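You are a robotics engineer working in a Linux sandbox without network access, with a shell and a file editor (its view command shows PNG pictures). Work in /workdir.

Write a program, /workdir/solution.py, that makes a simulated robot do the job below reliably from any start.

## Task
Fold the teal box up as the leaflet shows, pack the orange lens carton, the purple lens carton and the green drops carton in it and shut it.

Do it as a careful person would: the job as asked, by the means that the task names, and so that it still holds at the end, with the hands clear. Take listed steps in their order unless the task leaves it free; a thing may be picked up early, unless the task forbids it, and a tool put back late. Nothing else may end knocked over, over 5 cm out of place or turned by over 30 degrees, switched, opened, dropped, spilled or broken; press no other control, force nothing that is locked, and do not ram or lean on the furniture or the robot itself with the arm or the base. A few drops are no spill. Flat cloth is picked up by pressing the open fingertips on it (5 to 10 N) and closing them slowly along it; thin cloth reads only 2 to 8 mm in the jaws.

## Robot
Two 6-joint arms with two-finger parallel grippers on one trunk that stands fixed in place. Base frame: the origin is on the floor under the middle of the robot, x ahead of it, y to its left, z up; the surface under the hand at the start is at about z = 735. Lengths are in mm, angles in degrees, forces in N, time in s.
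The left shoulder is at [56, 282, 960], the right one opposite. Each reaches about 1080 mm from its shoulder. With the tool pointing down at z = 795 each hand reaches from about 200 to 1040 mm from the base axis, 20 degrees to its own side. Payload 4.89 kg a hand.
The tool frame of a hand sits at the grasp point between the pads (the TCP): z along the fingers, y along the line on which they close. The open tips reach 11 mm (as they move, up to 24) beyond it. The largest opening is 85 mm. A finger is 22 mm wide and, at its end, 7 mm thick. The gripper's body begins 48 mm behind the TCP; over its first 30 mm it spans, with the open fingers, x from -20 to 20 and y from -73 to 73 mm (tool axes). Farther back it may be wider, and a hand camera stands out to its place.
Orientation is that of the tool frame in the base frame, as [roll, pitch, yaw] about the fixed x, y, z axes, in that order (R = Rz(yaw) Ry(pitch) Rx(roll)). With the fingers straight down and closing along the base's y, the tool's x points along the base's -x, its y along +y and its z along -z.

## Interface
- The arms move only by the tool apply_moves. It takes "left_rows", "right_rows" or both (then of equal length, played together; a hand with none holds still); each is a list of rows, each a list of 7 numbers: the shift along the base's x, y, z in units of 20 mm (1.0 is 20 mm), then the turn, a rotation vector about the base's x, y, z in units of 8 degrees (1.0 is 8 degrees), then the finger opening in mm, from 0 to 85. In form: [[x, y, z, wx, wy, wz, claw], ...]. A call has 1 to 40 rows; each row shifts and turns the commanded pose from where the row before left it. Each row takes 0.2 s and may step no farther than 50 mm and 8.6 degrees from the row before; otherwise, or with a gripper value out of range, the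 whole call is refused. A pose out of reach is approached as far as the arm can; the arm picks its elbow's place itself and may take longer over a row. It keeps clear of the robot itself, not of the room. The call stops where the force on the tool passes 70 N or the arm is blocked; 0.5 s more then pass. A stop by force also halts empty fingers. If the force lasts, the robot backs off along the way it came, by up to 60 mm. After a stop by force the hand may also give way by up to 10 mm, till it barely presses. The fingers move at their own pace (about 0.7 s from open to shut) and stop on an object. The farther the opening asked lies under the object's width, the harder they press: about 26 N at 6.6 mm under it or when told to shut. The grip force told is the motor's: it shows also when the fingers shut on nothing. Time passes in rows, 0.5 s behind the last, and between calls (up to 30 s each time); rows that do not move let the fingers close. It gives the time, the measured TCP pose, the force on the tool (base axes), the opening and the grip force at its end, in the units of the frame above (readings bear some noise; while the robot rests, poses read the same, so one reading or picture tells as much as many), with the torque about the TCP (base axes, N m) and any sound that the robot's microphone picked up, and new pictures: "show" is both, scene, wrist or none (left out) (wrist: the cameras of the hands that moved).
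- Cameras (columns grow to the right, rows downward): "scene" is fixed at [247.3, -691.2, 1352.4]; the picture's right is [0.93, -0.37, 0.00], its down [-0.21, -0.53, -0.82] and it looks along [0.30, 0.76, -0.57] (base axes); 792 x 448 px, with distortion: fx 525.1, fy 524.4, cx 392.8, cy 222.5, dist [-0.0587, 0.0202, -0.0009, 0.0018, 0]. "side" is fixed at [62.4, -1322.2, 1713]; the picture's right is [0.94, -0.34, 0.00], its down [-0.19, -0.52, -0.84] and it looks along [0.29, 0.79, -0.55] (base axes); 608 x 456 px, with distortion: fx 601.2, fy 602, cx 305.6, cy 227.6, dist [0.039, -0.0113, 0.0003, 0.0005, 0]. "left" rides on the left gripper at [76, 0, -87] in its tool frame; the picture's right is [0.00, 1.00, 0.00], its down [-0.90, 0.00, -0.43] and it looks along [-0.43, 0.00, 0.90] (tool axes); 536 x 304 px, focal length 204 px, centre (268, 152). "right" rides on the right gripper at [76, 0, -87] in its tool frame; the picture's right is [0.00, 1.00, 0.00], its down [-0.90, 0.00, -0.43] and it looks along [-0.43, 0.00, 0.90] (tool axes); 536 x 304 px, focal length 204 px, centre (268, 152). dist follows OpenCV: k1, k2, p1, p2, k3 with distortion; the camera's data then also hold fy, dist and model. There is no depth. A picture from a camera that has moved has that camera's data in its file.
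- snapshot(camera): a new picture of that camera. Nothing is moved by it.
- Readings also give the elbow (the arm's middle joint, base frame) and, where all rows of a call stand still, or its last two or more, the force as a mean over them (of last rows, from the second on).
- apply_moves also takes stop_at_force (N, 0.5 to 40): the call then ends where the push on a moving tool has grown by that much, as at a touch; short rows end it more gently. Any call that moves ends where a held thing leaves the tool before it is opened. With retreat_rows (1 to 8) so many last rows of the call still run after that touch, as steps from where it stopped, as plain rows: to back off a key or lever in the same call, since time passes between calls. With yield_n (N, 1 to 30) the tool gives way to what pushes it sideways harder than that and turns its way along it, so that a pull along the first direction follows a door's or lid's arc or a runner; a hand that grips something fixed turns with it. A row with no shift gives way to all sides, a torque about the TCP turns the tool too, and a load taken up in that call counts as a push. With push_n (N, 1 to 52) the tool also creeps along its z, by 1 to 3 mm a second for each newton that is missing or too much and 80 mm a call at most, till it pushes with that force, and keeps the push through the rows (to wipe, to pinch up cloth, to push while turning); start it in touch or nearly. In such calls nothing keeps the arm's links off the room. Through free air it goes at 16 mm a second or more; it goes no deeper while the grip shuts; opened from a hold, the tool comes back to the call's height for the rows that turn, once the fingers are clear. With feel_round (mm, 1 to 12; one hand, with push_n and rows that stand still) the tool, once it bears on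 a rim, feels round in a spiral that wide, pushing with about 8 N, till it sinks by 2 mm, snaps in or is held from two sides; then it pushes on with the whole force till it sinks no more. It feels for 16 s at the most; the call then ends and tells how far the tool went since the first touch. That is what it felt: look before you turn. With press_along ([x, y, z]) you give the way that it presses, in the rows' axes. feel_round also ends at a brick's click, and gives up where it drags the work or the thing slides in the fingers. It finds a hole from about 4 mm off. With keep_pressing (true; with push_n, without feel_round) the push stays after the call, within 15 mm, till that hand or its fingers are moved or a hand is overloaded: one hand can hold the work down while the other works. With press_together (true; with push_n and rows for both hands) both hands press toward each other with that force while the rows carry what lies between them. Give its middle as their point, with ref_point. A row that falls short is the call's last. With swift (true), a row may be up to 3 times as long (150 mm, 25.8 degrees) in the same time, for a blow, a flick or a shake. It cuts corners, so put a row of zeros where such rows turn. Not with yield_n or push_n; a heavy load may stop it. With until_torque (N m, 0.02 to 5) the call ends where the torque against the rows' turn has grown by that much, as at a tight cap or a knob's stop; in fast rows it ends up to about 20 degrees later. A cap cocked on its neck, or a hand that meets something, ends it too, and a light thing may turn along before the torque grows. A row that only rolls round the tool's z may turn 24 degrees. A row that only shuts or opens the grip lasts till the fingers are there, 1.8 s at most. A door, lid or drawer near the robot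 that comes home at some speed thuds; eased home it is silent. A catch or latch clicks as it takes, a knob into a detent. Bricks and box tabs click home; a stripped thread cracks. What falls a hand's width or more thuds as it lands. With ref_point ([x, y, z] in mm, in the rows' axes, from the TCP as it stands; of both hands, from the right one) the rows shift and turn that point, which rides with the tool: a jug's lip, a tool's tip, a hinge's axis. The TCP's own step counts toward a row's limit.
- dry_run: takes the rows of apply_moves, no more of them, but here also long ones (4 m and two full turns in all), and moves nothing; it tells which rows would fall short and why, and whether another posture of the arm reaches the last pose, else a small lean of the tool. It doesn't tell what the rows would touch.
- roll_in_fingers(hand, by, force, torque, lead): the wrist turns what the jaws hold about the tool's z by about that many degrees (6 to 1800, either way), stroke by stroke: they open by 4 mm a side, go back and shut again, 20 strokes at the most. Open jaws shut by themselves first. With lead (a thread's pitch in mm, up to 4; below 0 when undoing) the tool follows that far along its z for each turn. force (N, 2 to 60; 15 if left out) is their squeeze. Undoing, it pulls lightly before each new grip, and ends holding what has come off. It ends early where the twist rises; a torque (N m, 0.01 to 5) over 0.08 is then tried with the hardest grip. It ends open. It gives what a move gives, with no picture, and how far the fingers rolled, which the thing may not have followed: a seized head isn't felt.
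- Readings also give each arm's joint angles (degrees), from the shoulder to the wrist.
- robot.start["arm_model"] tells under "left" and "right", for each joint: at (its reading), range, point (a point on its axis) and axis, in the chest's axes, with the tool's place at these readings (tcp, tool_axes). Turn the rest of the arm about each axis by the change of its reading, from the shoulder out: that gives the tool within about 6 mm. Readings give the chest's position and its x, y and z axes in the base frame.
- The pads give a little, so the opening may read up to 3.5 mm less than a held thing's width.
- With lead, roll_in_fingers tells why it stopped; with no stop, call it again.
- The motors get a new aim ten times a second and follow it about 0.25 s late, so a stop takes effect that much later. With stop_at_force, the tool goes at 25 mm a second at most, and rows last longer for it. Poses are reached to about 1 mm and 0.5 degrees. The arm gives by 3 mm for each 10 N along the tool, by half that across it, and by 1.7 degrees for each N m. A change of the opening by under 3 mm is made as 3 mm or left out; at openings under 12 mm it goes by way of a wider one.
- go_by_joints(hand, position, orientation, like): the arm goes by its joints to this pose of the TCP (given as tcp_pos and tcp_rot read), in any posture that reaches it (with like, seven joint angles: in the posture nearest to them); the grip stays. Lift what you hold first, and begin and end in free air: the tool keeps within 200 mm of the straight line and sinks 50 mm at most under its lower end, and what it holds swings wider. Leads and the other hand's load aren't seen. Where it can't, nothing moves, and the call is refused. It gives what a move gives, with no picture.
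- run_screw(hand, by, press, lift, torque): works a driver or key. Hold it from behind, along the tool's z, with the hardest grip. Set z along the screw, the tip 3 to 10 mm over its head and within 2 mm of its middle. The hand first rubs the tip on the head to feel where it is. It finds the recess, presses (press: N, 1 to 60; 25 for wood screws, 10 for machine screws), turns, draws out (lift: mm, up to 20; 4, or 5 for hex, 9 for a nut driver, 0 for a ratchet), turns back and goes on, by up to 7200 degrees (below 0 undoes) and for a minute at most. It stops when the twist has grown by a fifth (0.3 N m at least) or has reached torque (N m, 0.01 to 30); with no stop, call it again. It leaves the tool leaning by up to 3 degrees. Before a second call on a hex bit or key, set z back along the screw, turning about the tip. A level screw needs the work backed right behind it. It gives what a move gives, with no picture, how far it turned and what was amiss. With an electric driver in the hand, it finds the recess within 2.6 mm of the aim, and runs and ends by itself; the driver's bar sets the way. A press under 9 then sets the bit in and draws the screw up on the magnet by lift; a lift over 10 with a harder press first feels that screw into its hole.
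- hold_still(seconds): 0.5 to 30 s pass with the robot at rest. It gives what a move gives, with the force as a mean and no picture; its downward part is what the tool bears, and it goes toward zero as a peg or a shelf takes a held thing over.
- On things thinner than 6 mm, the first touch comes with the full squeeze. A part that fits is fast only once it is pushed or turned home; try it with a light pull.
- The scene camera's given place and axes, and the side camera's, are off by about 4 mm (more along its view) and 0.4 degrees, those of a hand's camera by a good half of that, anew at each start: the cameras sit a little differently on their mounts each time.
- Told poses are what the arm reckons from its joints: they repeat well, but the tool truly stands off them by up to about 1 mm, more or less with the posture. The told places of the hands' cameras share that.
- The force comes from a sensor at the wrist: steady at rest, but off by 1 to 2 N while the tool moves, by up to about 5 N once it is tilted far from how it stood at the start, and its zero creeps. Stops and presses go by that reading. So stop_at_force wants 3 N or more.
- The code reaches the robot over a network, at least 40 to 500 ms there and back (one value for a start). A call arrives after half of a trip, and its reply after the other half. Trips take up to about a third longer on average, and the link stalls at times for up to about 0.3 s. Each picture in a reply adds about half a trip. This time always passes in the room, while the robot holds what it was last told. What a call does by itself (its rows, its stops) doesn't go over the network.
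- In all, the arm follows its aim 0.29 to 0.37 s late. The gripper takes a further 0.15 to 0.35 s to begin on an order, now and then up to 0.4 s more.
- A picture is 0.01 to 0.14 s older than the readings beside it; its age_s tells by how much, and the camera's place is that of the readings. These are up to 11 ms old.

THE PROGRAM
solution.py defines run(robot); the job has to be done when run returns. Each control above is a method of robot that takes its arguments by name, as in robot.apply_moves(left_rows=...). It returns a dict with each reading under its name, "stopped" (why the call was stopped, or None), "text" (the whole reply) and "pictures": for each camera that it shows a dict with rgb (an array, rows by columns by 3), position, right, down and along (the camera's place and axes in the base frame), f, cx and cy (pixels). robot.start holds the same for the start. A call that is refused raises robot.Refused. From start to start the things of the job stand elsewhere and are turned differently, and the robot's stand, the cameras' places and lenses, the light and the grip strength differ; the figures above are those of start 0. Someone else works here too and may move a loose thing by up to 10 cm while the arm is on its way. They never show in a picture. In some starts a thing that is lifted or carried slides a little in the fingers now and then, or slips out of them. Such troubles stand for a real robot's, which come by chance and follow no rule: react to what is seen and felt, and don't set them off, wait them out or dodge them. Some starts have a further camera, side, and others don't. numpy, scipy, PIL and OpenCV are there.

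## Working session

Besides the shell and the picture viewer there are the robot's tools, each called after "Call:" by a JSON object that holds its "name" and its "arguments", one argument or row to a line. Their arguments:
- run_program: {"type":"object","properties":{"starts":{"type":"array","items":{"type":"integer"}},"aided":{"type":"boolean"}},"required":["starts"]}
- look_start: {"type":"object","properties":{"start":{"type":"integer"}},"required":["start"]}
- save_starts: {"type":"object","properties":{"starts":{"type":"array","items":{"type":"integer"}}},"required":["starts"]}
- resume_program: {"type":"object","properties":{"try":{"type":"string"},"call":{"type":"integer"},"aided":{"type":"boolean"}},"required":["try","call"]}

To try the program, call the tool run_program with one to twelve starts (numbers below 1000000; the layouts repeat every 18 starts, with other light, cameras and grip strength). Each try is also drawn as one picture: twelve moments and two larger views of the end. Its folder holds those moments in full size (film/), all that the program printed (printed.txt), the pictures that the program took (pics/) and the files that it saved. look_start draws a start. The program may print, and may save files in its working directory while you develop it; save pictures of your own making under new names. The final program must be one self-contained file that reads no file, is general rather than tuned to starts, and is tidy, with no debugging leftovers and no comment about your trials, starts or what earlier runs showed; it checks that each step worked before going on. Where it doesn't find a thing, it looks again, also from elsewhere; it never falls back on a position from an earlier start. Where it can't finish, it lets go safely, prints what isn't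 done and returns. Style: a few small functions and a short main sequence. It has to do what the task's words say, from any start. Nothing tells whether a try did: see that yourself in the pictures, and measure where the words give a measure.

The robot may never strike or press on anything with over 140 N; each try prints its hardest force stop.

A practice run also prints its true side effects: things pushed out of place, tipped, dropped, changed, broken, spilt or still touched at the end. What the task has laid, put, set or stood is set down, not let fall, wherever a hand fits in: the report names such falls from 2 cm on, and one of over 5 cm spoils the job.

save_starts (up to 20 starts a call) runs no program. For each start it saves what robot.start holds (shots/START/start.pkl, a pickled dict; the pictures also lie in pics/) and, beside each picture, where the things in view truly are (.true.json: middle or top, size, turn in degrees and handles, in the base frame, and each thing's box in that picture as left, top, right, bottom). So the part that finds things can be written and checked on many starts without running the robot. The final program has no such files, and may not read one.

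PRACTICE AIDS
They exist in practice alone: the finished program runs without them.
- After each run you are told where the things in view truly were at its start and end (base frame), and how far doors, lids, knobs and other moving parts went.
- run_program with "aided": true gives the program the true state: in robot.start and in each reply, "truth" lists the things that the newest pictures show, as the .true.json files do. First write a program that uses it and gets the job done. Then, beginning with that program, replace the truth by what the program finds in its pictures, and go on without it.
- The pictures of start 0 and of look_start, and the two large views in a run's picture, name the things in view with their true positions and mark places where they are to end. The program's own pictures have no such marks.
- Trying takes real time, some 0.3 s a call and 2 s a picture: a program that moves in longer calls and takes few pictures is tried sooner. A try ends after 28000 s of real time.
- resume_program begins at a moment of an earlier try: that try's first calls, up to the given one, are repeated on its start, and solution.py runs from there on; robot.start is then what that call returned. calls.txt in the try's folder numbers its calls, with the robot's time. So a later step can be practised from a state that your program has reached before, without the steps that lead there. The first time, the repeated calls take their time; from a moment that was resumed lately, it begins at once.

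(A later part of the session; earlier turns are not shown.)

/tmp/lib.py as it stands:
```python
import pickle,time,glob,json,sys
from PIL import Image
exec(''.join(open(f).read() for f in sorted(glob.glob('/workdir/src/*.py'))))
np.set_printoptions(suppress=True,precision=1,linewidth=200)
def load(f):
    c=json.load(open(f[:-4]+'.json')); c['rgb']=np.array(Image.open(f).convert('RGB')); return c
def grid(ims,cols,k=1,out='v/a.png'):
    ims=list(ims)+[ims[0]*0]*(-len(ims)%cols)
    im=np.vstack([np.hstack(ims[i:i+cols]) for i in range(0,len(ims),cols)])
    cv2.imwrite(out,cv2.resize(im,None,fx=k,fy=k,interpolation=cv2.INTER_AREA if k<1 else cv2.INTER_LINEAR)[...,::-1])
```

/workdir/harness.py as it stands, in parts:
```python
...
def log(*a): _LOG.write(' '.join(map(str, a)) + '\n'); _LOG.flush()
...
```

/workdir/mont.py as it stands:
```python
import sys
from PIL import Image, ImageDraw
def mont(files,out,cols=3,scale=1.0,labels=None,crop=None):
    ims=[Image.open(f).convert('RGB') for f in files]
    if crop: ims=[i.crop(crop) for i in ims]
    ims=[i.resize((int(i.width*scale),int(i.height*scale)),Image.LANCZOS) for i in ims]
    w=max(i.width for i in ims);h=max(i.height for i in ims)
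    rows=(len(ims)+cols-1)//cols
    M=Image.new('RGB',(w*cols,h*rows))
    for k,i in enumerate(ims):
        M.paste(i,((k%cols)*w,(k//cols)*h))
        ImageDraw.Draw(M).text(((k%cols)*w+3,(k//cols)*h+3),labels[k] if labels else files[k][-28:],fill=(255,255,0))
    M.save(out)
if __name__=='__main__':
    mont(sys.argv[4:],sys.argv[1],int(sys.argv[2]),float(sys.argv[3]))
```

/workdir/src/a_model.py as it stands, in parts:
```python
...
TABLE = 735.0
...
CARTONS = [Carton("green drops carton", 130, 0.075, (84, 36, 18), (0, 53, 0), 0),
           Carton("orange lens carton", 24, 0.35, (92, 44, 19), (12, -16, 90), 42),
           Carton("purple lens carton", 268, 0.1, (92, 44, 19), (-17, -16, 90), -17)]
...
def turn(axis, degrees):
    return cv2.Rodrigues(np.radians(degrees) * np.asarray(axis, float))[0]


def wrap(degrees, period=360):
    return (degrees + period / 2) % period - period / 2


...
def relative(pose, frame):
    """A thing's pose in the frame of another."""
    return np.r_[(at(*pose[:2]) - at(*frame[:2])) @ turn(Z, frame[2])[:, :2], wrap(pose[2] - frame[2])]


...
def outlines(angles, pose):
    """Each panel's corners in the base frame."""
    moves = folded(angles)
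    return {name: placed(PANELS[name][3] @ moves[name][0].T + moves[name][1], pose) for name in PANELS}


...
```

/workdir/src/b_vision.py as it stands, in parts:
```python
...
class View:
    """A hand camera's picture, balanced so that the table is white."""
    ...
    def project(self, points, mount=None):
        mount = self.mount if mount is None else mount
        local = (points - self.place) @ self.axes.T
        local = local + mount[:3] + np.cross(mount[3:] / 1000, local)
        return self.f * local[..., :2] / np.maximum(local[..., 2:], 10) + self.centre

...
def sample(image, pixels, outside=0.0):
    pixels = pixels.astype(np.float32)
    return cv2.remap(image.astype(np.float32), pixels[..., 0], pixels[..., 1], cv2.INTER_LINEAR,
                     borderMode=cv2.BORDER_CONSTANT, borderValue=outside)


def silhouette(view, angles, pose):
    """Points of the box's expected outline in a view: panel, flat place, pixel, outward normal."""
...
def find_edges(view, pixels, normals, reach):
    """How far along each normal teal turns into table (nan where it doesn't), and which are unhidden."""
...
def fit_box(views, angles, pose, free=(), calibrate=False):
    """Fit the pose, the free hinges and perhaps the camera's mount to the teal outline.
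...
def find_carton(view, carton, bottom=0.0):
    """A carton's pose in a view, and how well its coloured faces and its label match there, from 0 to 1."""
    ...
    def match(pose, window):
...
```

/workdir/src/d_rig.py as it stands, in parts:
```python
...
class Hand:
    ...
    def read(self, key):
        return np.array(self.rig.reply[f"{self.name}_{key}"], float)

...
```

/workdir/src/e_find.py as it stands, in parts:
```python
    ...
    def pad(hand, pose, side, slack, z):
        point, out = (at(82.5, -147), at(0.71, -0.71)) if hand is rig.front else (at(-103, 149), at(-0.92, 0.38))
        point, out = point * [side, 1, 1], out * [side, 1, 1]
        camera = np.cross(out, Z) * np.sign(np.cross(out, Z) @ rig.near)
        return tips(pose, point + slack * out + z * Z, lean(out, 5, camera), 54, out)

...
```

```bash
cd /workdir; P=runs/047_start34/pics; python3 mont.py v/a.png 2 1.4 $P/402_right.png $P/395_right.png $P/410_right.png $P/413_right.png; sed -n '/Could not pack/,$p' runs/047_start34/log.txt | grep -v "SNAP\|fit_box\|survey:\|travel<" | cut -c1-170 | head -40
```

```text
### Could not pack the purple lens carton: it does not lie in its place
355 t951 grip<withdraw:561 r[ -0.3  23.6 118.9] F[-0.   0.1  0.1] g85.1 e0.0 
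356 t952 withdraw:562 r[ -0.1  35.9 177.3] F[-0.   0.3  0.2] g85.1 e0.4 
### Could not pack the purple lens carton: the box and the cartons were not all found
### Could not pack the purple lens carton: the box and the cartons were not all found
      carton p [469.6 -40.1 270.2] 0.92
407 t1252 pick:670 r[-18.  -15.5  65.8] F[-0.5 -0.2  0.7] g52.5 e0.7 
408 t1255 touch<pick:671 r[-17.7 -15.2   8.5] F[-0.6 -0.5  0.9] g52.5 e0.7 
409 t1257 grip<pick:672 r[-17.7 -15.2   7.2] F[-0.7 -0.6  1. ] g43.7/14 e0.9 
      carton p [469.  -40.8 270.5] 0.90
412 t1261 carry:687 r[-17.1 -16.3  76. ] F[-0.7 -0.  -0.4] g43.7/14 e0.7 
413 t1265 touch<carry:688 r[-16.8 -15.1   7.3] F[-0.7 -0.1  1.2] g43.7/14 e1.4 TOUCH
414 t1267 grip<carry:689 r[-16.8 -15.1   8.1] F[-0.8 -0.1  0.6] g48.8 e0.0 
415 t1268 carry:690 r[-16.9 -16.   78.5] F[-1.  -0.2 -0.3] g48.8 e1.0 
      carton p [486.9 -40.5  90. ] 0.75
### Could not pack the purple lens carton: it does not lie in its place
420 t1276 grip<withdraw:561 r[  0.1  24.3 118.8] F[-0.2 -0.5  0.2] g85.1 e0.0 
421 t1278 withdraw:562 r[  0.1  36.4 177.8] F[-0.7  0.1  0.1] g85.1 e0.3 
### Could not pack the purple lens carton: the box and the cartons were not all found
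### Not done: pack the purple lens carton
```

View /workdir/v/a.png

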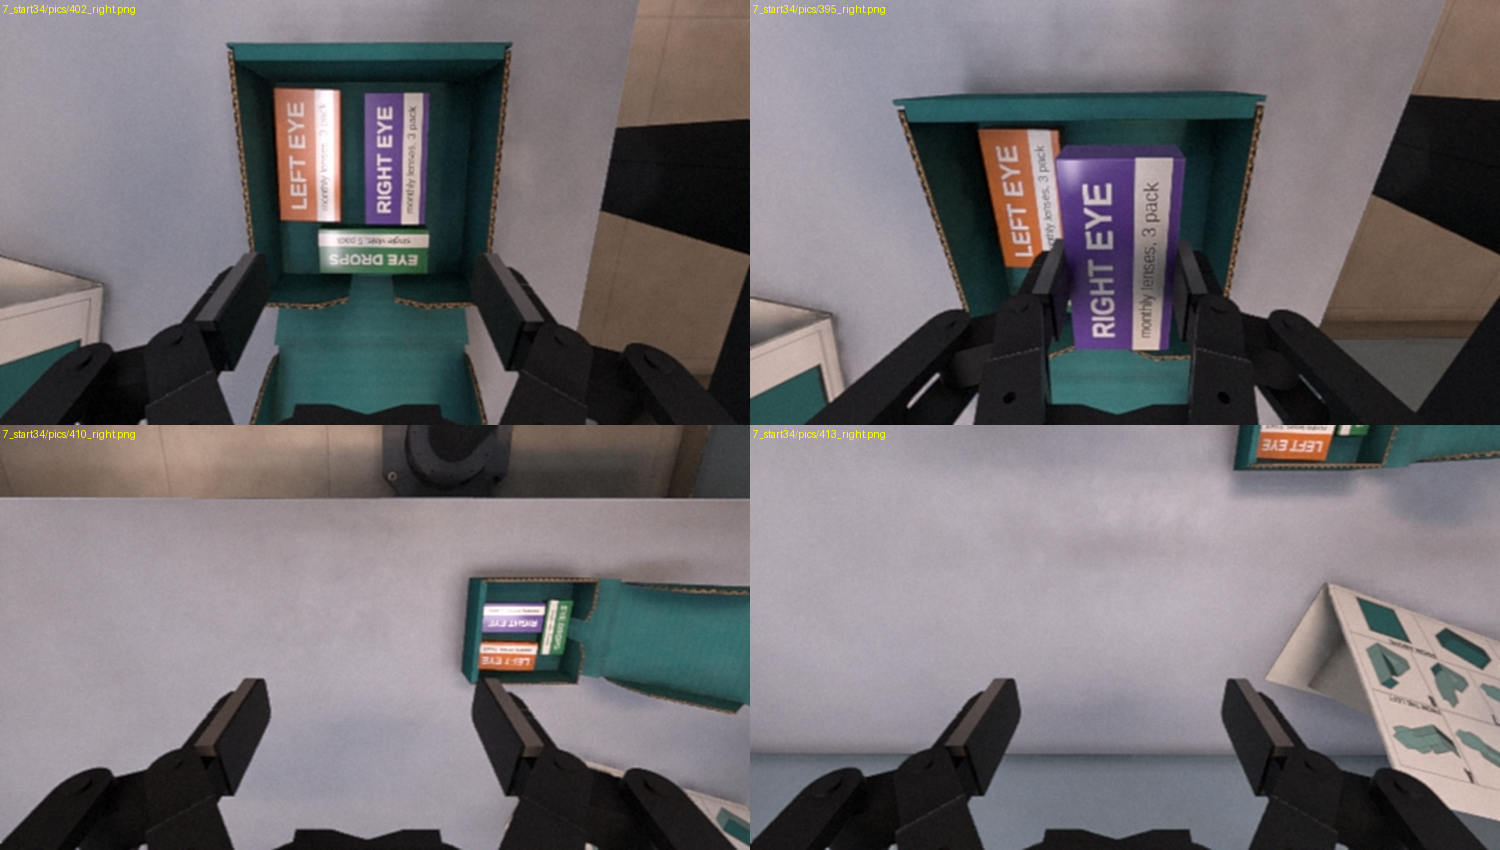

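```bash
cd /workdir; cat > /tmp/t1.py <<'E'
exec(open('/tmp/lib.py').read())
ims=[]
for n in ('402_right','410_right','395_right','413_right'):
    v=View(load(f'runs/047_start34/pics/{n}.png'),np.zeros(6))
    c=CARTONS[2]
    shown = np.clip(v.chroma / c.chroma - 0.5, 0, 1) * (abs(wrap(v.hue - c.hue)) < 22)
    ims+=[np.uint8(np.clip(v.rgb*170,0,255)),np.uint8(255*shown)[...,None].repeat(3,2)]
    print(find_carton(v,c,2.6))
    if n=='402_right':
        for nm,(x,y) in dict(lab=(236,110),lab2=(230,90),purple=(266,110),purple2=(284,80),table=(50,100),table2=(400,100)).items(): print(nm,v.rgb[y,x].round(2).tolist(),v.hue[y,x],v.chroma[y,x])
grid(ims,2,1.2)
E
python3 /tmp/t1.py
```

```text
(array([471.7, -43.1, 269.9]), np.float64(0.8686830415501953))
lab [1.8300000429153442, 1.8899999856948853, 1.7699999809265137] 86.40786 0.12949169
lab2 [1.7999999523162842, 1.7999999523162842, 1.7100000381469727] 58.641956 0.09699344
purple [0.8799999952316284, 0.6899999976158142, 1.0700000524520874] 269.9085 0.38162565
purple2 [0.699999988079071, 0.5199999809265137, 0.8700000047683716] 270.51575 0.35183066
table [1.1399999856948853, 1.1299999952316284, 1.1200000047683716] 37.964546 0.01821637
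table2 [0.9100000262260437, 0.8600000143051147, 0.8100000023841858] 28.91667 0.08923285
(array([469.1, -37.4, 270.3]), np.float64(0.8501774126953364))
(array([487.1, -31.7,  89.3]), np.float64(0.5627189576619087))
(None, 0.0)
```

View /workdir/v/a.png

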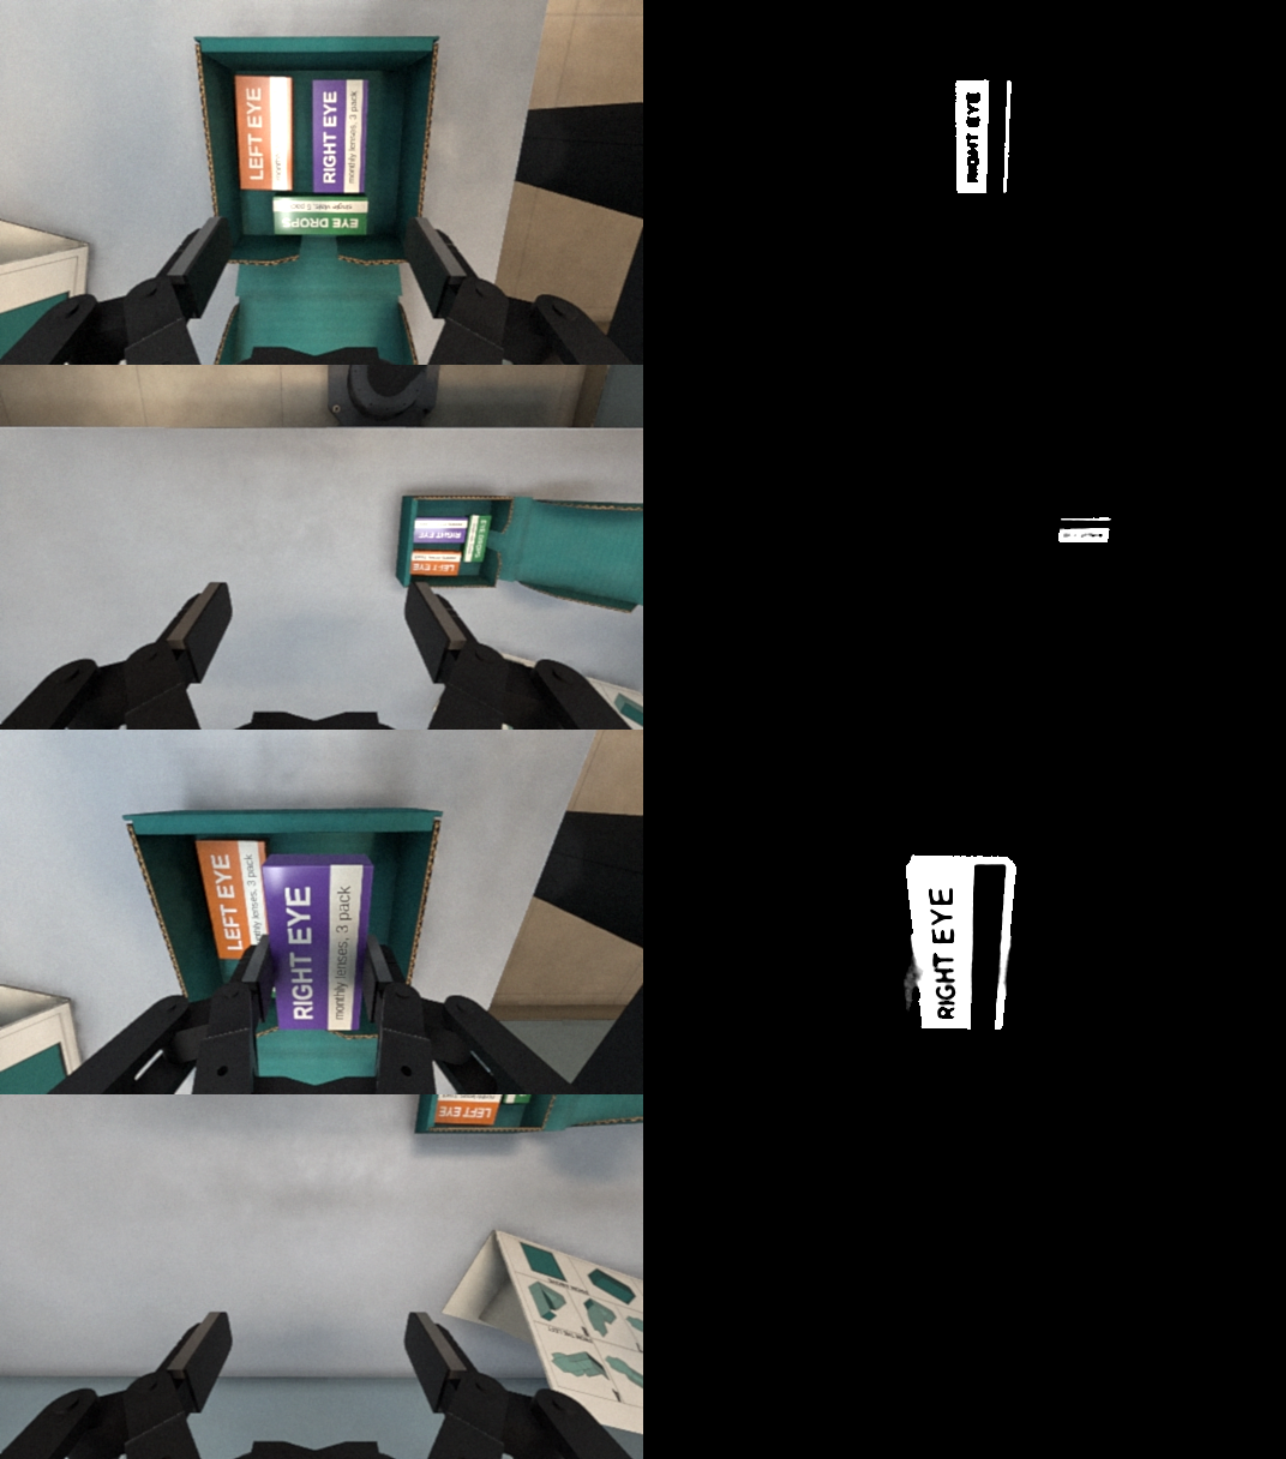

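```bash
cd /workdir; for d in runs/047_* runs/046_*; do echo -n "${d#runs/} drag: "; grep -E "touch<drag" $d/log.txt | sed -E 's/.*(l|r)\[[^]]*\] F.* e([0-9.]+).*/\1\2/' | tr '\n' ' '; echo -n " edge: "; grep -E "touch<lift_edge" $d/log.txt | sed -E 's/.*(l|r)\[[^]]*\] F.* e([0-9.]+).*/\1\2/' | tr '\n' ' '; echo; done; grep -E "SNAP|drag:650|###|=====" runs/047_start21/log.txt | head -40 | awk '{$1="";print}' | uniq -f2 | cut -c1-150
```

```text
047_start21 drag: r5.2 l5.9 r5.4 l5.8 r5.2 l6.0  edge: r5.3 r5.1 r5.6 l6.2 l5.8 l6.3 
047_start22 drag: r5.3 l6.6  edge: r5.4 r5.5 r5.4 l6.5 l6.4 l6.6 
047_start23 drag: r5.7 l5.7  edge: r5.8 r5.8 r6.0 l5.8 l5.8 l5.6 
047_start24 drag: r6.1 l5.0  edge: r5.9 r5.9 r5.7 l4.6 l5.3 l5.2 
047_start26 drag: r5.6 l5.8  edge: r5.7 r5.6 r5.8 l5.8 l5.9 l5.8 
047_start27 drag: r5.6 l5.6  edge: r5.5 r6.1 r5.7 l6.1 l6.1 l6.2 
047_start28 drag: r5.8 l5.9  edge: r5.9 r6.1 r5.8 l6.1 l5.9 l6.0 
047_start29 drag: r5.7 l5.6  edge: r5.8 r5.9 r6.3 l5.4 l5.8 l5.8 
047_start31 drag: r5.6 l5.9  edge: r5.9 r6.0 r5.7 l5.9 l5.7 l5.6 
047_start32 drag: r6.4 l6.0  edge: r6.1 r5.9 r6.4 l6.5 l6.2 l6.1 
047_start34 drag: r5.7 l3.3 r5.8 l4.9  edge: r5.9 r6.0 r5.8 l5.6 l5.9 l5.9 
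046_start18 drag: r5.9 l5.0 r5.9 l5.4 r5.8 l4.9  edge: r6.9 r6.6 r6.6 l5.4 l5.9 l5.9 
046_start21 drag: r4.7 l5.3 r4.8 l5.4  edge: r5.2 r5.4 r5.4 l6.2 l6.0 l6.2 
046_start25 drag: r5.1 l5.0 r5.2 l5.2  edge: r5.7 r6.1 r5.9 l6.1 l6.0 l5.9 
046_start26 drag: r4.9 l5.3 r5.0 l4.9 r5.2 l5.1  edge: r5.6 r5.6 r5.7 
046_start30 drag: r4.5 l6.0  edge: r5.1 r5.6 r5.7 l6.7 l6.6 l6.6 l6.7 
046_start35 drag: l6.4 r4.8 l6.5 r4.7 l6.4 r4.8  edge: l6.7 l7.0 l6.9 r5.0 r4.9 r5.3 
 0 make room for the box state 0
 SNAP left [398.0, 132.0, 736.0] -25.0 o[508, -350, 744]-9 p[551, -198, 744]-6 g[312, -253, 744]-93
 SNAP right [398.0, 132.0, 736.0] -25.0 o[508, -350, 744]-9 p[551, -198, 744]-6 g[391, -411, 772]-90
 SNAP right [398.0, 132.0, 736.0] -25.0 o[508, -350, 744]-9 p[551, -198, 744]-6 g[391, -410, 744]-90
 SNAP right [398.0, 132.0, 736.0] -25.0 o[508, -350, 744]-9 p[677, -216, 775]90 g[391, -410, 744]-90
 SNAP left [398.0, 132.0, 736.0] -25.0 o[508, -350, 744]-9 p[676, -215, 744]90 g[391, -410, 744]-90
 t134 drag:650 l[-46.2 -67.2 3.1] F[-0.2 -0.1 0.1] g54.5 e0.7 | r[ 193.5 -251.9 2.6] F[-0.2 0. -0.5] g54.5 e0.7
 SNAP left [420.0, 49.0, 737.0] -15.0 o[508, -350, 744]-9 p[676, -215, 744]90 g[391, -410, 744]-90
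 t202 drag:650 l[-100.5 16.3 3.3] F[0.2 2.2 3.3] g54.5 e0.9 | r[ 104.5 -205.8 2.6] F[-0.1 -0. -0.5] g54.5 e0.9
 SNAP left [424.0, 18.0, 737.0] -12.0 o[508, -350, 744]-9 p[676, -215, 744]90 g[391, -410, 744]-90
 t270 drag:650 l[-114.7 46.1 3.3] F[ 0.2 0.1 -0.2] g54.5 e0.5 | r[ 80.9 -185.1 3. ] F[0.6 0.2 0. ] g54.5 e1.3
 SNAP left [405.0, -50.0, 737.0] 0.0 o[508, -350, 744]-9 p[676, -215, 744]90 g[391, -410, 744]-90
 1 fold up one side state 103
 SNAP right [405.0, -50.0, 736.0] -1.0 o[508, -350, 744]-9 p[676, -215, 744]90 g[391, -410, 744]-90
 SNAP right [405.0, -50.0, 736.0] -1.0 RBE=-8 RFE=-8 RS=85 o[508, -350, 744]-9 p[676, -215, 744]90 g[391, -410, 744]-90
 2 fold up the other side state 120
 SNAP right [405.0, -50.0, 736.0] -1.0 RBE=-8 RFE=-8 RS=85 o[508, -350, 744]-9 p[676, -215, 744]90 g[391, -410, 744]-90
 SNAP right [407.0, -50.0, 736.0] 0.0 LBE=-7 LFE=-7 LS=84 RBE=-8 RFE=-8 RS=85 o[508, -350, 744]-9 p[676, -215, 744]90 g[391, -410, 744]-90
```

```bash
cd /workdir; cat > /tmp/jump.py <<'E'
import re,glob,numpy as np
for d in sorted(glob.glob('runs/04[4-7]_*')):
    last={}; acts=[]
    for l in open(d+'/log.txt'):
        if ' SNAP ' in l:
            cur={m[0]:np.array([int(m[1]),int(m[2]),int(m[3])]) for m in re.findall(r' ([opg])\[(-?\d+), (-?\d+), (\d+)\]',l)}
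            m=re.search(r'SNAP \w+ \[([-\d.]+), ([-\d.]+), ([\d.]+)\]',l)
            if m: cur['box']=np.array([float(x) for x in m.groups()])
            for k,v in cur.items():
                if k in last and np.linalg.norm(v-last[k][0])>8:
                    a=set(acts[last[k][1]:])
                    if not (a&({'drag'} if k=='box' else {'carry','pack'})): print(d,l.split()[0],k,last[k][0],'->',v,a)
                last[k]=(v,len(acts))
        else:
            m=re.search(r'^\d+ t\d+ (?:\w+<)?(\w+):',l)
            if m: acts.append(m.group(1))
E
python3 /tmp/jump.py | cut -c1-200
```

```text
runs/044_start1 431 o [552 -48 747] -> [552 -69 747] {'rest', 'pin', 'shut', 'feel', 'locate'}
runs/044_start1 431 p [492 -51 747] -> [492 -71 747] {'rest', 'pin', 'shut', 'feel', 'locate'}
runs/044_start1 431 g [504  21 747] -> [505   3 747] {'rest', 'pin', 'shut', 'feel', 'locate'}
runs/044_start1 431 box [508. -30. 736.] -> [508. -48. 736.] {'rest', 'pin', 'shut', 'feel', 'locate'}
runs/044_start17 210 box [701.  76. 737.] -> [699.  66. 737.] {'pin', 'swing_ear', 'secure', 'feel', 'locate'}
runs/044_start17 371 o [657  89 747] -> [656  98 747] {'rest', 'pin', 'shut', 'feel', 'locate'}
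runs/044_start17 371 p [719  83 747] -> [718  93 747] {'rest', 'pin', 'shut', 'feel', 'locate'}
runs/044_start17 371 box [702.  66. 736.] -> [701.  74. 736.] {'rest', 'pin', 'shut', 'feel', 'locate'}
runs/046_start21 46 p [ 551 -198  744] -> [ 532 -290  744] {'rest', 'pick'}
runs/046_start21 229 box [411. -32. 736.] -> [414. -22. 737.] {'locate', 'pin', 'secure', 'swing_ear'}
runs/047_start22 336 p [ 429 -169  747] -> [ 429 -160  747] {'rest', 'pin', 'survey', 'withdraw'}
runs/047_start22 336 box [ 446. -152.  736.] -> [ 446. -143.  736.] {'rest', 'pin', 'survey', 'withdraw'}
runs/047_start22 351 g [445 -92 747] -> [446 -84 747] {'rest', 'pin', 'survey', 'withdraw'}
runs/047_start22 366 o [ 489 -153  747] -> [ 490 -145  747] {'rest', 'pin', 'survey', 'withdraw'}
runs/047_start22 366 p [ 429 -152  747] -> [ 429 -143  747] {'rest', 'pin', 'survey', 'withdraw'}
runs/047_start22 366 box [ 446. -135.  736.] -> [ 447. -126.  736.] {'rest', 'pin', 'survey', 'withdraw'}
runs/047_start22 381 o [ 490 -145  747] -> [ 490 -136  747] {'rest', 'pin', 'survey', 'withdraw'}
runs/047_start22 381 p [ 429 -143  747] -> [ 430 -135  747] {'rest', 'pin', 'survey', 'withdraw'}
runs/047_start22 381 g [446 -76 747] -> [447 -67 747] {'rest', 'pin', 'survey', 'withdraw'}
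runs/047_start22 381 box [ 447. -126.  736.] -> [ 447. -117.  736.] {'rest', 'pin', 'survey', 'withdraw'}
runs/047_start27 203 box [465. -28. 737.] -> [469. -20. 737.] {'locate', 'pin', 'secure', 'swing_ear'}
runs/047_start28 203 box [473. -22. 736.] -> [476. -13. 737.] {'locate', 'pin', 'secure', 'swing_ear'}
runs/047_start29 297 o [ 406 -393  744] -> [ 456 -437  744] {'rest', 'pick'}
runs/047_start31 17 g [ 320 -105  744] -> [408 -99 744] {'rest', 'pick'}
```

```bash
cd /workdir; cat >> /tmp/lib.py <<'E'
def snaps(d):
    "all snapshots of a run: file, step, state file, true box, true cartons, who moved last"
    files=sorted(f for f in glob.glob(d+'/pics/*.png') if '/000_' not in f); out=[]; who=''
    for l in open(d+'/log.txt'):
        m=re.match(r'===== (\d+) .* state (\d+)',l)
        if m: step,state=int(m[1]),f'{d}/state{m[2]}.pkl'
        m=re.search(r'^\d+ t\d+ (?:\w+<)?(\w+):',l)
        if m: who=m[1]
        if ' SNAP ' in l and ' SNAP scene' not in l:
            m=re.search(r'SNAP \w+ \[([-\d.]+), ([-\d.]+), [\d.]+\] ([-\d.]+)',l)
            out.append(dict(step=step,state=state,who=who,call=int(l.split()[0]),box=m and np.array([float(x) for x in m.groups()]),
              cartons={k[0]:np.array([int(x) for x in k[1:]]) for k in re.findall(r' ([opg])\[(-?\d+), (-?\d+), (\d+)\](-?\d+)',l)}))
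    files=[f for f in files if 'scene' not in f]
    assert len(files)==len(out),(d,len(files),len(out))
    for f,o in zip(files,out): o['file']=f
    return out
def view_of(s):
    S=pickle.load(open(s['state'],'rb')); return View(load(s['file']),S['hands']['left' if 'left' in s['file'] else 'right'][0])
E
cat > /tmp/t2.py <<'E'
exec(open('/tmp/lib.py').read())
import os; print(os.cpu_count())
for d in sorted(glob.glob('runs/04[67]_*')):
    try: S=snaps(d)
    except AssertionError as e: print(e); continue
    print(d,[(s['step'],s['call']) for s in S if s['who']=='survey' and s['step']>0][::4])
E
python3 /tmp/t2.py; grep -h "###" runs/047_*/log.txt | sort | uniq -c | cut -c1-150
```

```text
2
runs/046_start18 [(13, 333)]
runs/046_start21 [(12, 311), (12, 317), (12, 338), (12, 359), (12, 365), (12, 386)]
runs/046_start25 [(12, 300)]
runs/046_start26 [(5, 206), (5, 240), (5, 274), (5, 308)]
runs/046_start30 [(8, 220)]
runs/046_start35 [(14, 352)]
runs/047_start21 [(14, 346)]
runs/047_start22 [(15, 336), (15, 351), (15, 366), (15, 381)]
runs/047_start23 []
runs/047_start24 []
runs/047_start26 []
runs/047_start27 []
runs/047_start28 []
runs/047_start29 []
runs/047_start31 [(14, 335)]
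runs/047_start32 []
runs/047_start34 [(14, 360), (14, 366), (14, 375), (14, 381), (14, 390), (14, 396), (14, 425), (14, 431)]
      1 ### Could not make room for the box: stopped in row 17 (left hand): the force on the tool passed its limit at 70 N (the readings are from afte
      2 ### Could not pack the purple lens carton: it does not lie in its place
      3 ### Could not pack the purple lens carton: the box and the cartons were not all found
      2 ### Could not pack the purple lens carton: the purple lens carton slipped
      5 ### Could not shut the lid: the box was not felt where it had been seen
      1 ### Not done: pack the purple lens carton
      1 ### Not done: shut the lid
      9 ### done
```

```bash
cd /workdir; cat > /tmp/t3.py <<'E'
exec(open('/tmp/lib.py').read())
cases=[('046_start18',333),('046_start21',311),('046_start25',300),('046_start30',220),('046_start35',352),('047_start21',346),('047_start22',336),('047_start31',335),('047_start34',360),('047_start34',425)]
def guesses(views,angles,maps):
    shape = outlines(angles, (0, 0, 0)).values()
    points = np.concatenate([c.mean(0) + (c - c.mean(0)) * share for c in shape for share in (0.4, 0.9)])
    places = np.mgrid[200:1000:14, -500:600:14, 0:1].reshape(3, -1).T.astype(float)
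    places = places[sum(sample(m, v.project(places + TABLE * Z)[None])[0] for v, m in zip(views, maps)) > 0]
    G=[]
    for yaw in range(-180, 180, 5):
        trial = places[:, None] + points @ turn(Z, yaw).T
        score = sum(sample(m, v.project(trial)).sum(1) for v, m in zip(views, maps))
        G.append((score.max(), (*places[score.argmax(), :2], yaw)))
    peaks = [g for k, g in enumerate(G) if g == max(G[(k + j) % 72] for j in range(-4, 5))]
    return [(round(float(s)),np.array(g)) for s,g in sorted(peaks)[::-1][:3]]
ims=[]
for d,call in cases:
    S=snaps('runs/'+d); i=[s['call'] for s in S].index(call); views=[view_of(s) for s in S[i:i+4]]
    A=pickle.load(open(S[i]['state'],'rb'))['angles']
    print(d,S[i]['box'],'fit',(lambda o:(o[0],round(o[3],2)))(fit_box(views,A,S[i]['box'])))
    print('   old',guesses(views,A,[cv2.GaussianBlur(v.evidence,(0,0),3) for v in views]))
    def filled(v):
        t=cv2.morphologyEx(np.uint8(v.teal),cv2.MORPH_OPEN,np.ones((3,3)))
        t=cv2.morphologyEx(t,cv2.MORPH_CLOSE,cv2.getStructuringElement(cv2.MORPH_ELLIPSE,(61,61)))
        return np.where(t>0,np.maximum(v.evidence,0.5),v.evidence).astype(np.float32)
    print('   new',guesses(views,A,[cv2.GaussianBlur(filled(v),(0,0),3) for v in views]))
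    if d in('047_start34','047_start22') and call<400:
        for v in views[:2]: ims+=[np.uint8(np.clip(v.rgb*170,0,255)),np.uint8(127+127*v.evidence)[...,None].repeat(3,2),np.uint8(127+127*filled(v))[...,None].repeat(3,2)]
grid(ims,3,0.9)
E
python3 /tmp/t3.py 2>&1 | sed 's/array//g'
```

```text
046_start18 [444. -20.   0.] fit (([444.5, -22.2,   0.1]), np.float64(0.58))
   old [(159, ([452., -10.,   0.])), (140, ([ 452.,   88., -180.])), (-63, ([466., 158., -80.]))]
   new [(179, ([452., -10.,   0.])), (157, ([ 452.,  102., -180.]))]
046_start21 [417. -21.  -1.] fit (([418.9, -23. ,  -1.6]), np.float64(0.46))
   old [(183, ([424.,  46.,   0.])), (181, ([ 424.,   88., -180.])), (62, ([340., -24.,  90.]))]
   new [(186, ([424.,   4.,   0.])), (183, ([ 424.,   88., -180.])), (64, ([340., -24.,  95.]))]
046_start25 [467. -20.   1.] fit (([470.5, -15.9,   1.1]), np.float64(0.55))
   old [(181, ([466., -10.,   0.])), (156, ([480.,  88., 175.])), (124, ([452., -24.,  90.]))]
   new [(210, ([466., -10.,   0.])), (164, ([480., 102., 175.])), (143, ([452., -10.,  90.]))]
046_start30 [491. -26.  -2.] fit (([491.5, -23.1,  -1.8]), np.float64(0.55))
   old [(269, ([494., -10.,   0.])), (238, ([494., 102., 170.])), (218, ([480., 158.,  65.]))]
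   new [(292, ([494., -10.,   0.])), (251, ([494., 144., 165.])), (235, ([480., 158.,  65.]))]
046_start35 [ 725.   93. -179.] fit (([ 723.8,   90.9, -179.6]), np.float64(0.51))
   old [(187, ([732.,  88., 175.])), (125, ([732., -10.,  20.])), (122, ([774., -10., -10.]))]
   new [(283, ([ 732.,   88., -180.])), (219, ([746., -24.,  15.]))]
047_start21 [412. -46.  -2.] fit (([413.9, -46.7,  -2. ]), np.float64(0.43))
   old [(133, ([ 424.,   60., -180.])), (116, ([410., -38.,  -5.])), (104, ([382.,  60., 145.]))]
   new [(173, ([ 424.,   74., -180.])), (163, ([410., -38.,   0.])), (57, ([340., 102.,  85.]))]
047_start22 [ 446. -143.   -1.] fit (([ 448.8, -145.8,   -1.4]), np.float64(0.58))
   old [(42, ([410., -80., 145.])), (33, ([ 452.,  -38., -180.])), (31, ([410.,  46.,  30.]))]
   new [(152, ([ 452., -136.,    0.])), (118, ([ 452.,  -38., -180.])), (95, ([410., -80., 145.]))]
047_start31 [478. -23.  -1.] fit (([480.9, -16.7,  -0.6]), np.float64(0.57))
   old [(127, ([480., -24.,   0.])), (98, ([452., 102.,  95.])), (95, ([452.,  60., 140.]))]
   new [(190, ([480., -10.,   0.])), (150, ([494., 102., 175.])), (142, ([452., 130.,  90.]))]
047_start34 [488. -23.   0.] fit (([490.9, -25.6,   1.5]), np.float64(0.47))
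   old [(121, ([452., 130.,  90.])), (75, ([452.,  88., 140.])), (42, ([508., 102., 175.]))]
   new [(173, ([494., -24.,   5.])), (146, ([452., 130.,  90.])), (133, ([494., 102., 170.]))]
047_start34 [488. -23.   0.] fit (([491.3, -25.9,   0.4]), np.float64(0.46))
   old [(124, ([452., 130.,  90.])), (75, ([452.,  88., 140.])), (45, ([508., 102., 175.]))]
   new [(170, ([494., -24.,   5.])), (148, ([452., 116.,  90.])), (134, ([494., 102., 170.]))]
```

View /workdir/v/a.png

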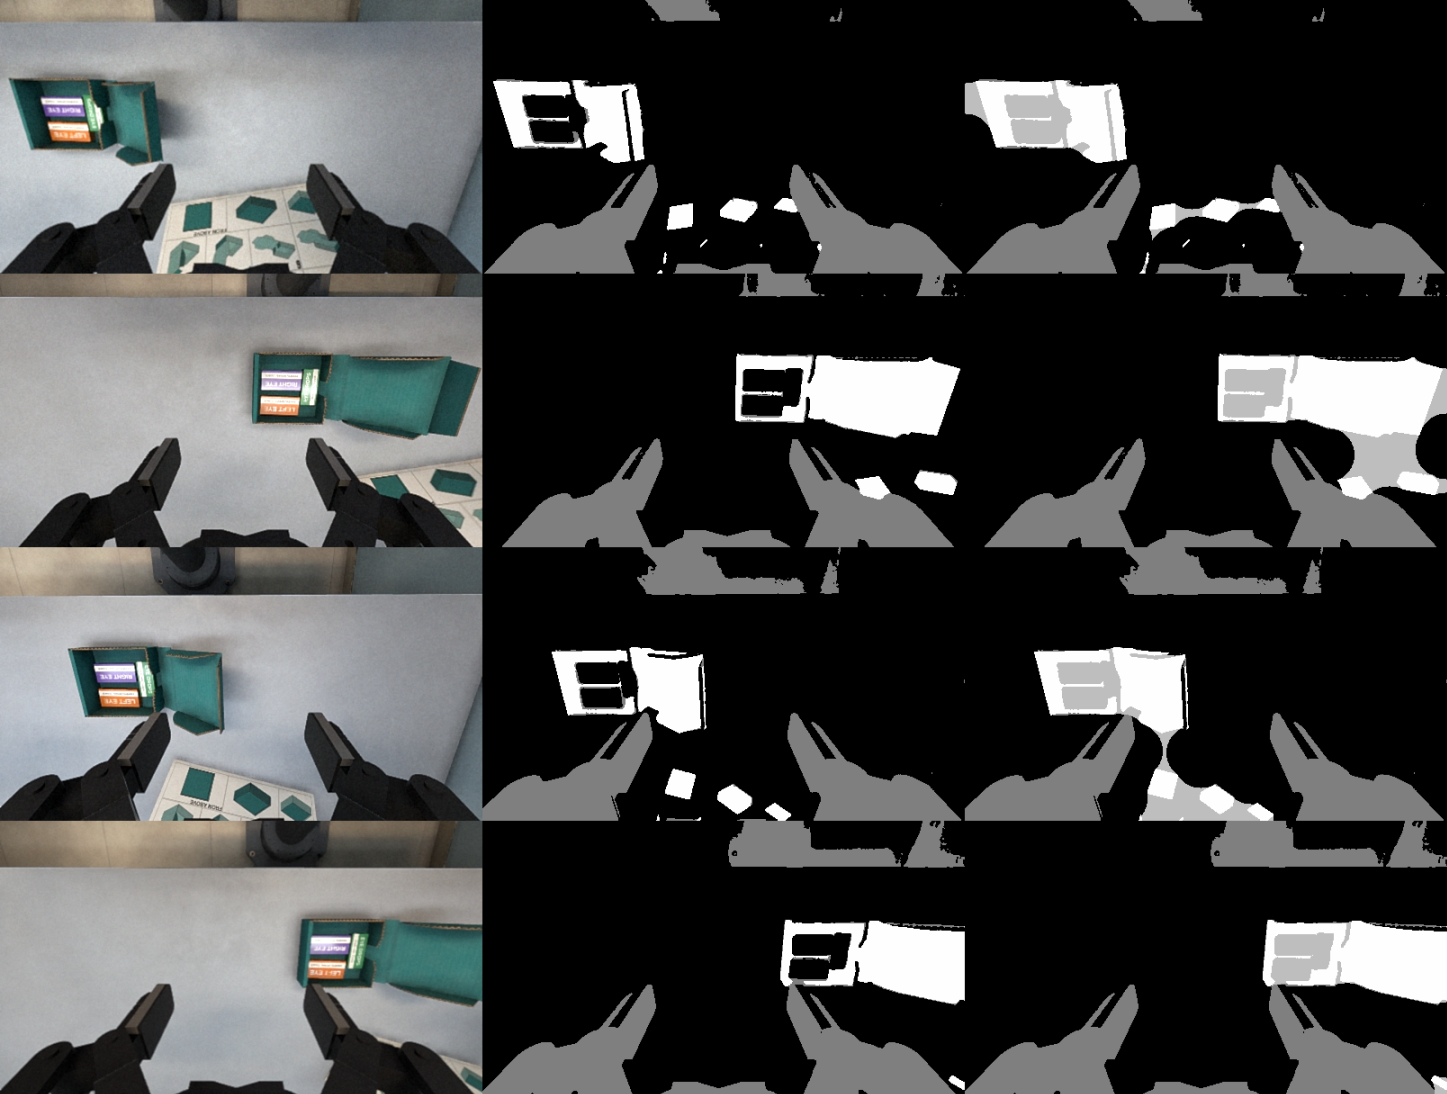

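```bash
cd /workdir; cat > /tmp/t4.py <<'E'
exec(open('/tmp/lib.py').read())
def overlay(v,A,pose,k=3,crop=True):
    im=cv2.resize(np.uint8(np.clip(v.rgb*200,0,255)),None,fx=k,fy=k,interpolation=cv2.INTER_CUBIC)
    P=[]
    for name, flat, pixels, way in silhouette(v,A,pose):
        off,un=find_edges(v,pixels,way,3)
        for p,o,u in zip(pixels,off,un):
            P.append(p); cv2.circle(im,tuple(np.int32((p+.5)*k)),2,(255,0,0) if not abs(o)<1.2 and u else (255,255,0) if abs(o)<1.2 else (0,0,255),-1)
    c=np.int32((np.max(P,0)+np.min(P,0))/2*k); im=np.pad(im,((400,400),(400,400),(0,0)))
    return im[c[1]+400-200:c[1]+400+200,c[0]:c[0]+800]
ims=[]
for d,call in [('047_start34',360),('047_start21',346)]:
    S=snaps('runs/'+d); i=[s['call'] for s in S].index(call); views=[view_of(s) for s in S[i:i+4]]
    A=pickle.load(open(S[i]['state'],'rb'))['angles']; print({k:round(float(a),1) for k,a in A.items()})
    print(open('runs/'+d+'/log.txt').read().split(f'\n{call} SNAP')[1].split('\n')[0])
    ims+=[overlay(v,A,S[i]['box']) for v in views[:3]]
grid(ims,2,0.9)
E
python3 /tmp/t4.py 2>&1
```

```text
{'back': 41.4, 'flap': 56.1, ('wing', -1): 96.5, ('wing', 1): 96.7, 'inner': 90.0, 'front': 90.0, ('side', -1): 90.0, ('side', 1): 90.0, ('ear', 1, -1): 89.0, ('ear', -1, -1): 89.0, 'top': 90.0, ('ear', 1, 1): 89.0, ('ear', -1, 1): 89.0}
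 left [488.0, -23.0, 736.0] 0.0 BW=38 FW=90 IW=90 LBE=88 LFE=90 LLW=95 LF=53 RFE=90 RLW=90 WT=89 o[532, -42, 747]-91 p[471, -40, 747]-90 g[487, 29, 747]0
{'back': 43.9, 'flap': 54.9, ('wing', -1): 97.0, ('wing', 1): 97.2, 'inner': 90.0, 'front': 90.0, ('side', -1): 90.0, ('side', 1): 90.0, ('ear', 1, -1): 89.0, ('ear', -1, -1): 89.0, 'top': 90.0, ('ear', 1, 1): 89.0, ('ear', -1, 1): 89.0}
 left [412.0, -46.0, 736.0] -2.0 BW=37 FW=90 IW=86 LFE=90 LLW=95 LF=53 RFE=90 RLW=90 RS=90 WT=93 o[453, -63, 747]87 p[595, -171, 744]142 g[412, 7, 747]-2
Traceback (most recent call last):
  File "/tmp/t4.py", line 16, in <module>
    ims+=[overlay(v,A,S[i]['box']) for v in views[:3]]
          ~~~~~~~^^^^^^^^^^^^^^^^^
  File "/tmp/t4.py", line 9, in overlay
    c=np.int32((np.max(P,0)+np.min(P,0))/2*k); im=np.pad(im,((400,400),(400,400),(0,0)))
                ~~~~~~^^^^^
ValueError: zero-size array to reduction operation maximum which has no identity
```

View /workdir/v/a.png

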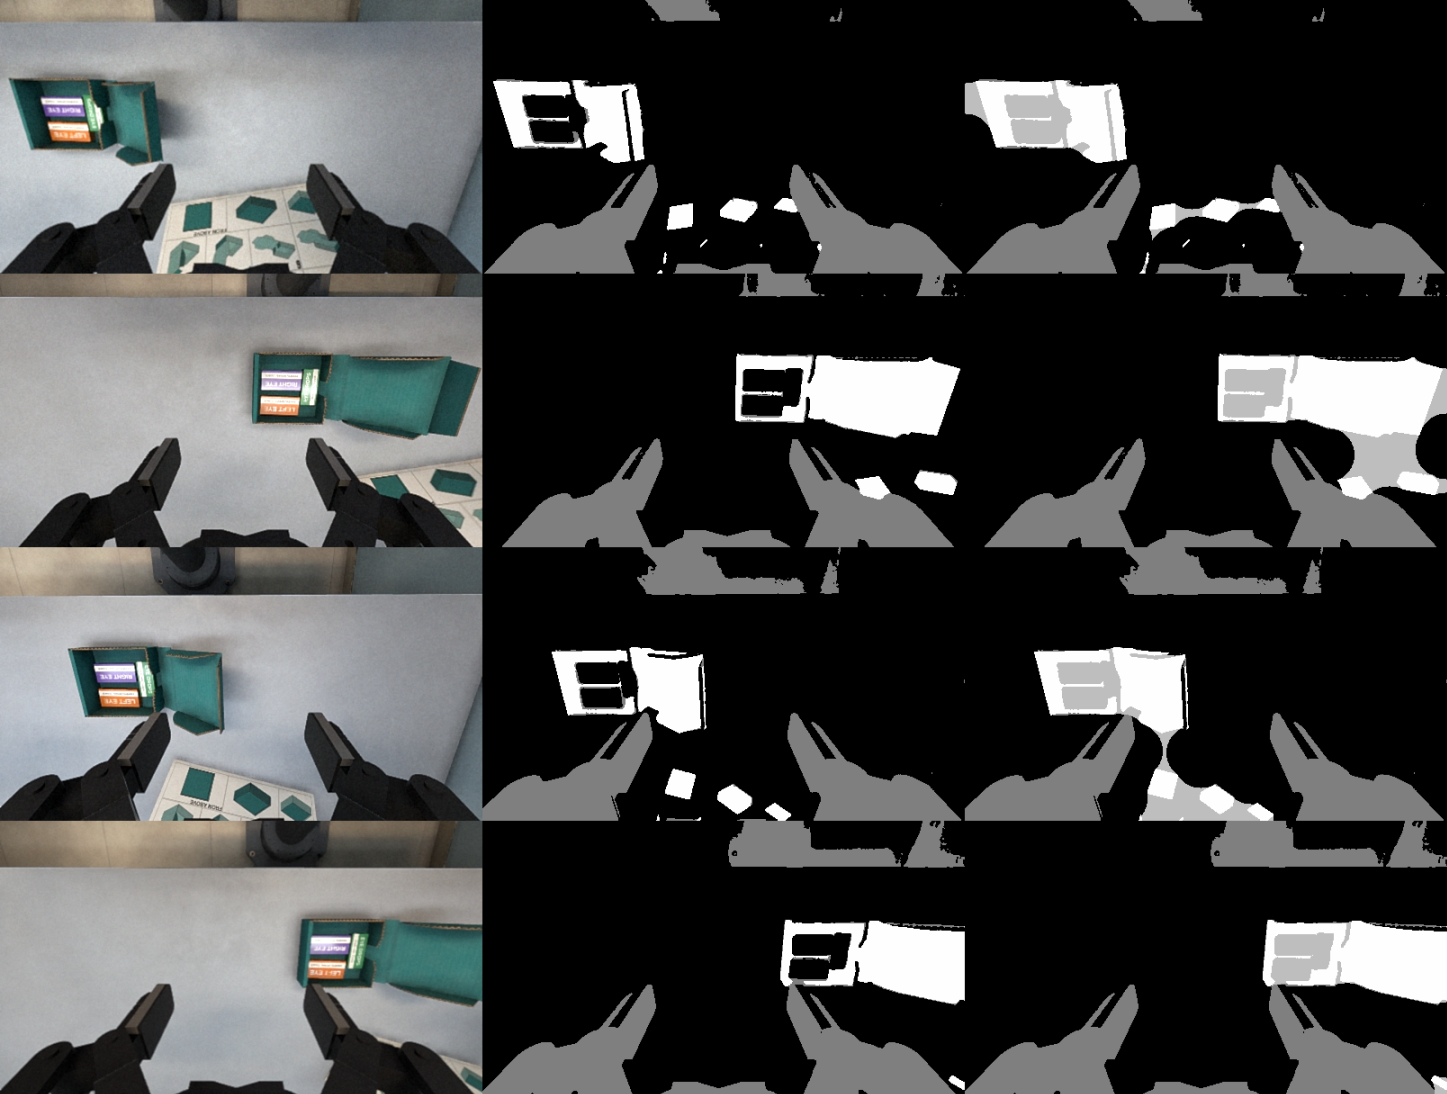

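```bash
cd /workdir; cat > /tmp/t5.py <<'E'
exec(open('/tmp/lib.py').read())
for d,call in [('046_start21',311),('047_start21',346),('047_start22',336),('047_start31',335),('047_start34',360)]:
    S=snaps('runs/'+d); i=[s['call'] for s in S].index(call); views=[view_of(s) for s in S[i:i+4]]
    A=pickle.load(open(S[i]['state'],'rb'))['angles']
    o=fit_box(views,A,S[i]['box'],['back']); print(d,S[i]['box'],round(A['back'],1),o[0],round(o[1]['back'],1),round(o[3],2))
print()
for d in sorted(glob.glob('runs/047_*')):
    S=snaps(d); s=[s for s in S if s['step']==12][0]; v=view_of(s); A=pickle.load(open(s['state'],'rb'))['angles']
    out=[]
    for b in (A['back'],38):
        o=fit_box([v],{**A,'back':b},s['box']); out+=[round(b,1),relative(o[0],s['box']),round(float(o[3]),2)]
    print(d,*out)
E
python3 /tmp/t5.py 2>&1
```

```text
046_start21 [417. -21.  -1.] 47.8 [418.9 -22.6  -1. ] 41.0 0.54
047_start21 [412. -46.  -2.] 43.9 [413.6 -45.9  -1.6] 38.3 0.47
047_start22 [ 446. -143.   -1.] 48.5 [ 448.6 -146.5   -1. ] 42.0 0.64
047_start31 [478. -23.  -1.] 41.1 [481.1 -18.1  -0.7] 43.0 0.59
047_start34 [488. -23.   0.] 41.4 [491.2 -27.3   0.2] 38.7 0.54

runs/047_start21 43.9 [-1.1 -0.7 -0. ] 0.74 38 [-1.2 -0.6  0.1] 0.72
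runs/047_start22 48.5 [-0.9 -1.4 -0.5] 0.72 38 [-0.9 -1.3 -0.3] 0.7
runs/047_start23 41.9 [-1.  -1.4 -0.5] 0.78 38 [-1.  -1.3 -0.4] 0.73
runs/047_start24 40.6 [ 0.3  0.2 -0. ] 0.79 38 [0.2 0.2 0.1] 0.76
runs/047_start26 43.2 [ 1.  -1.3 -0.6] 0.79 38 [ 0.9 -1.2 -0.5] 0.72
runs/047_start27 46.6 [-0.5 -2.6  0.1] 0.85 38 [-0.4 -2.5 -0. ] 0.74
runs/047_start28 47.9 [-0.2 -0.4  0. ] 0.76 38 [-0.2 -0.3  0.1] 0.66
runs/047_start29 42.9 [0.5 0.5 0. ] 0.79 38 [0.4 0.6 0.2] 0.77
runs/047_start31 41.1 [-0.6  0.4 -0. ] 0.71 38 [-0.6  0.4  0. ] 0.7
runs/047_start32 40.5 [-0.3 -1.   0.2] 0.76 38 [-0.3 -0.9  0.3] 0.75
runs/047_start34 41.4 [-0.8 -1.6 -0. ] 0.79 38 [-0.8 -1.5  0. ] 0.75
```

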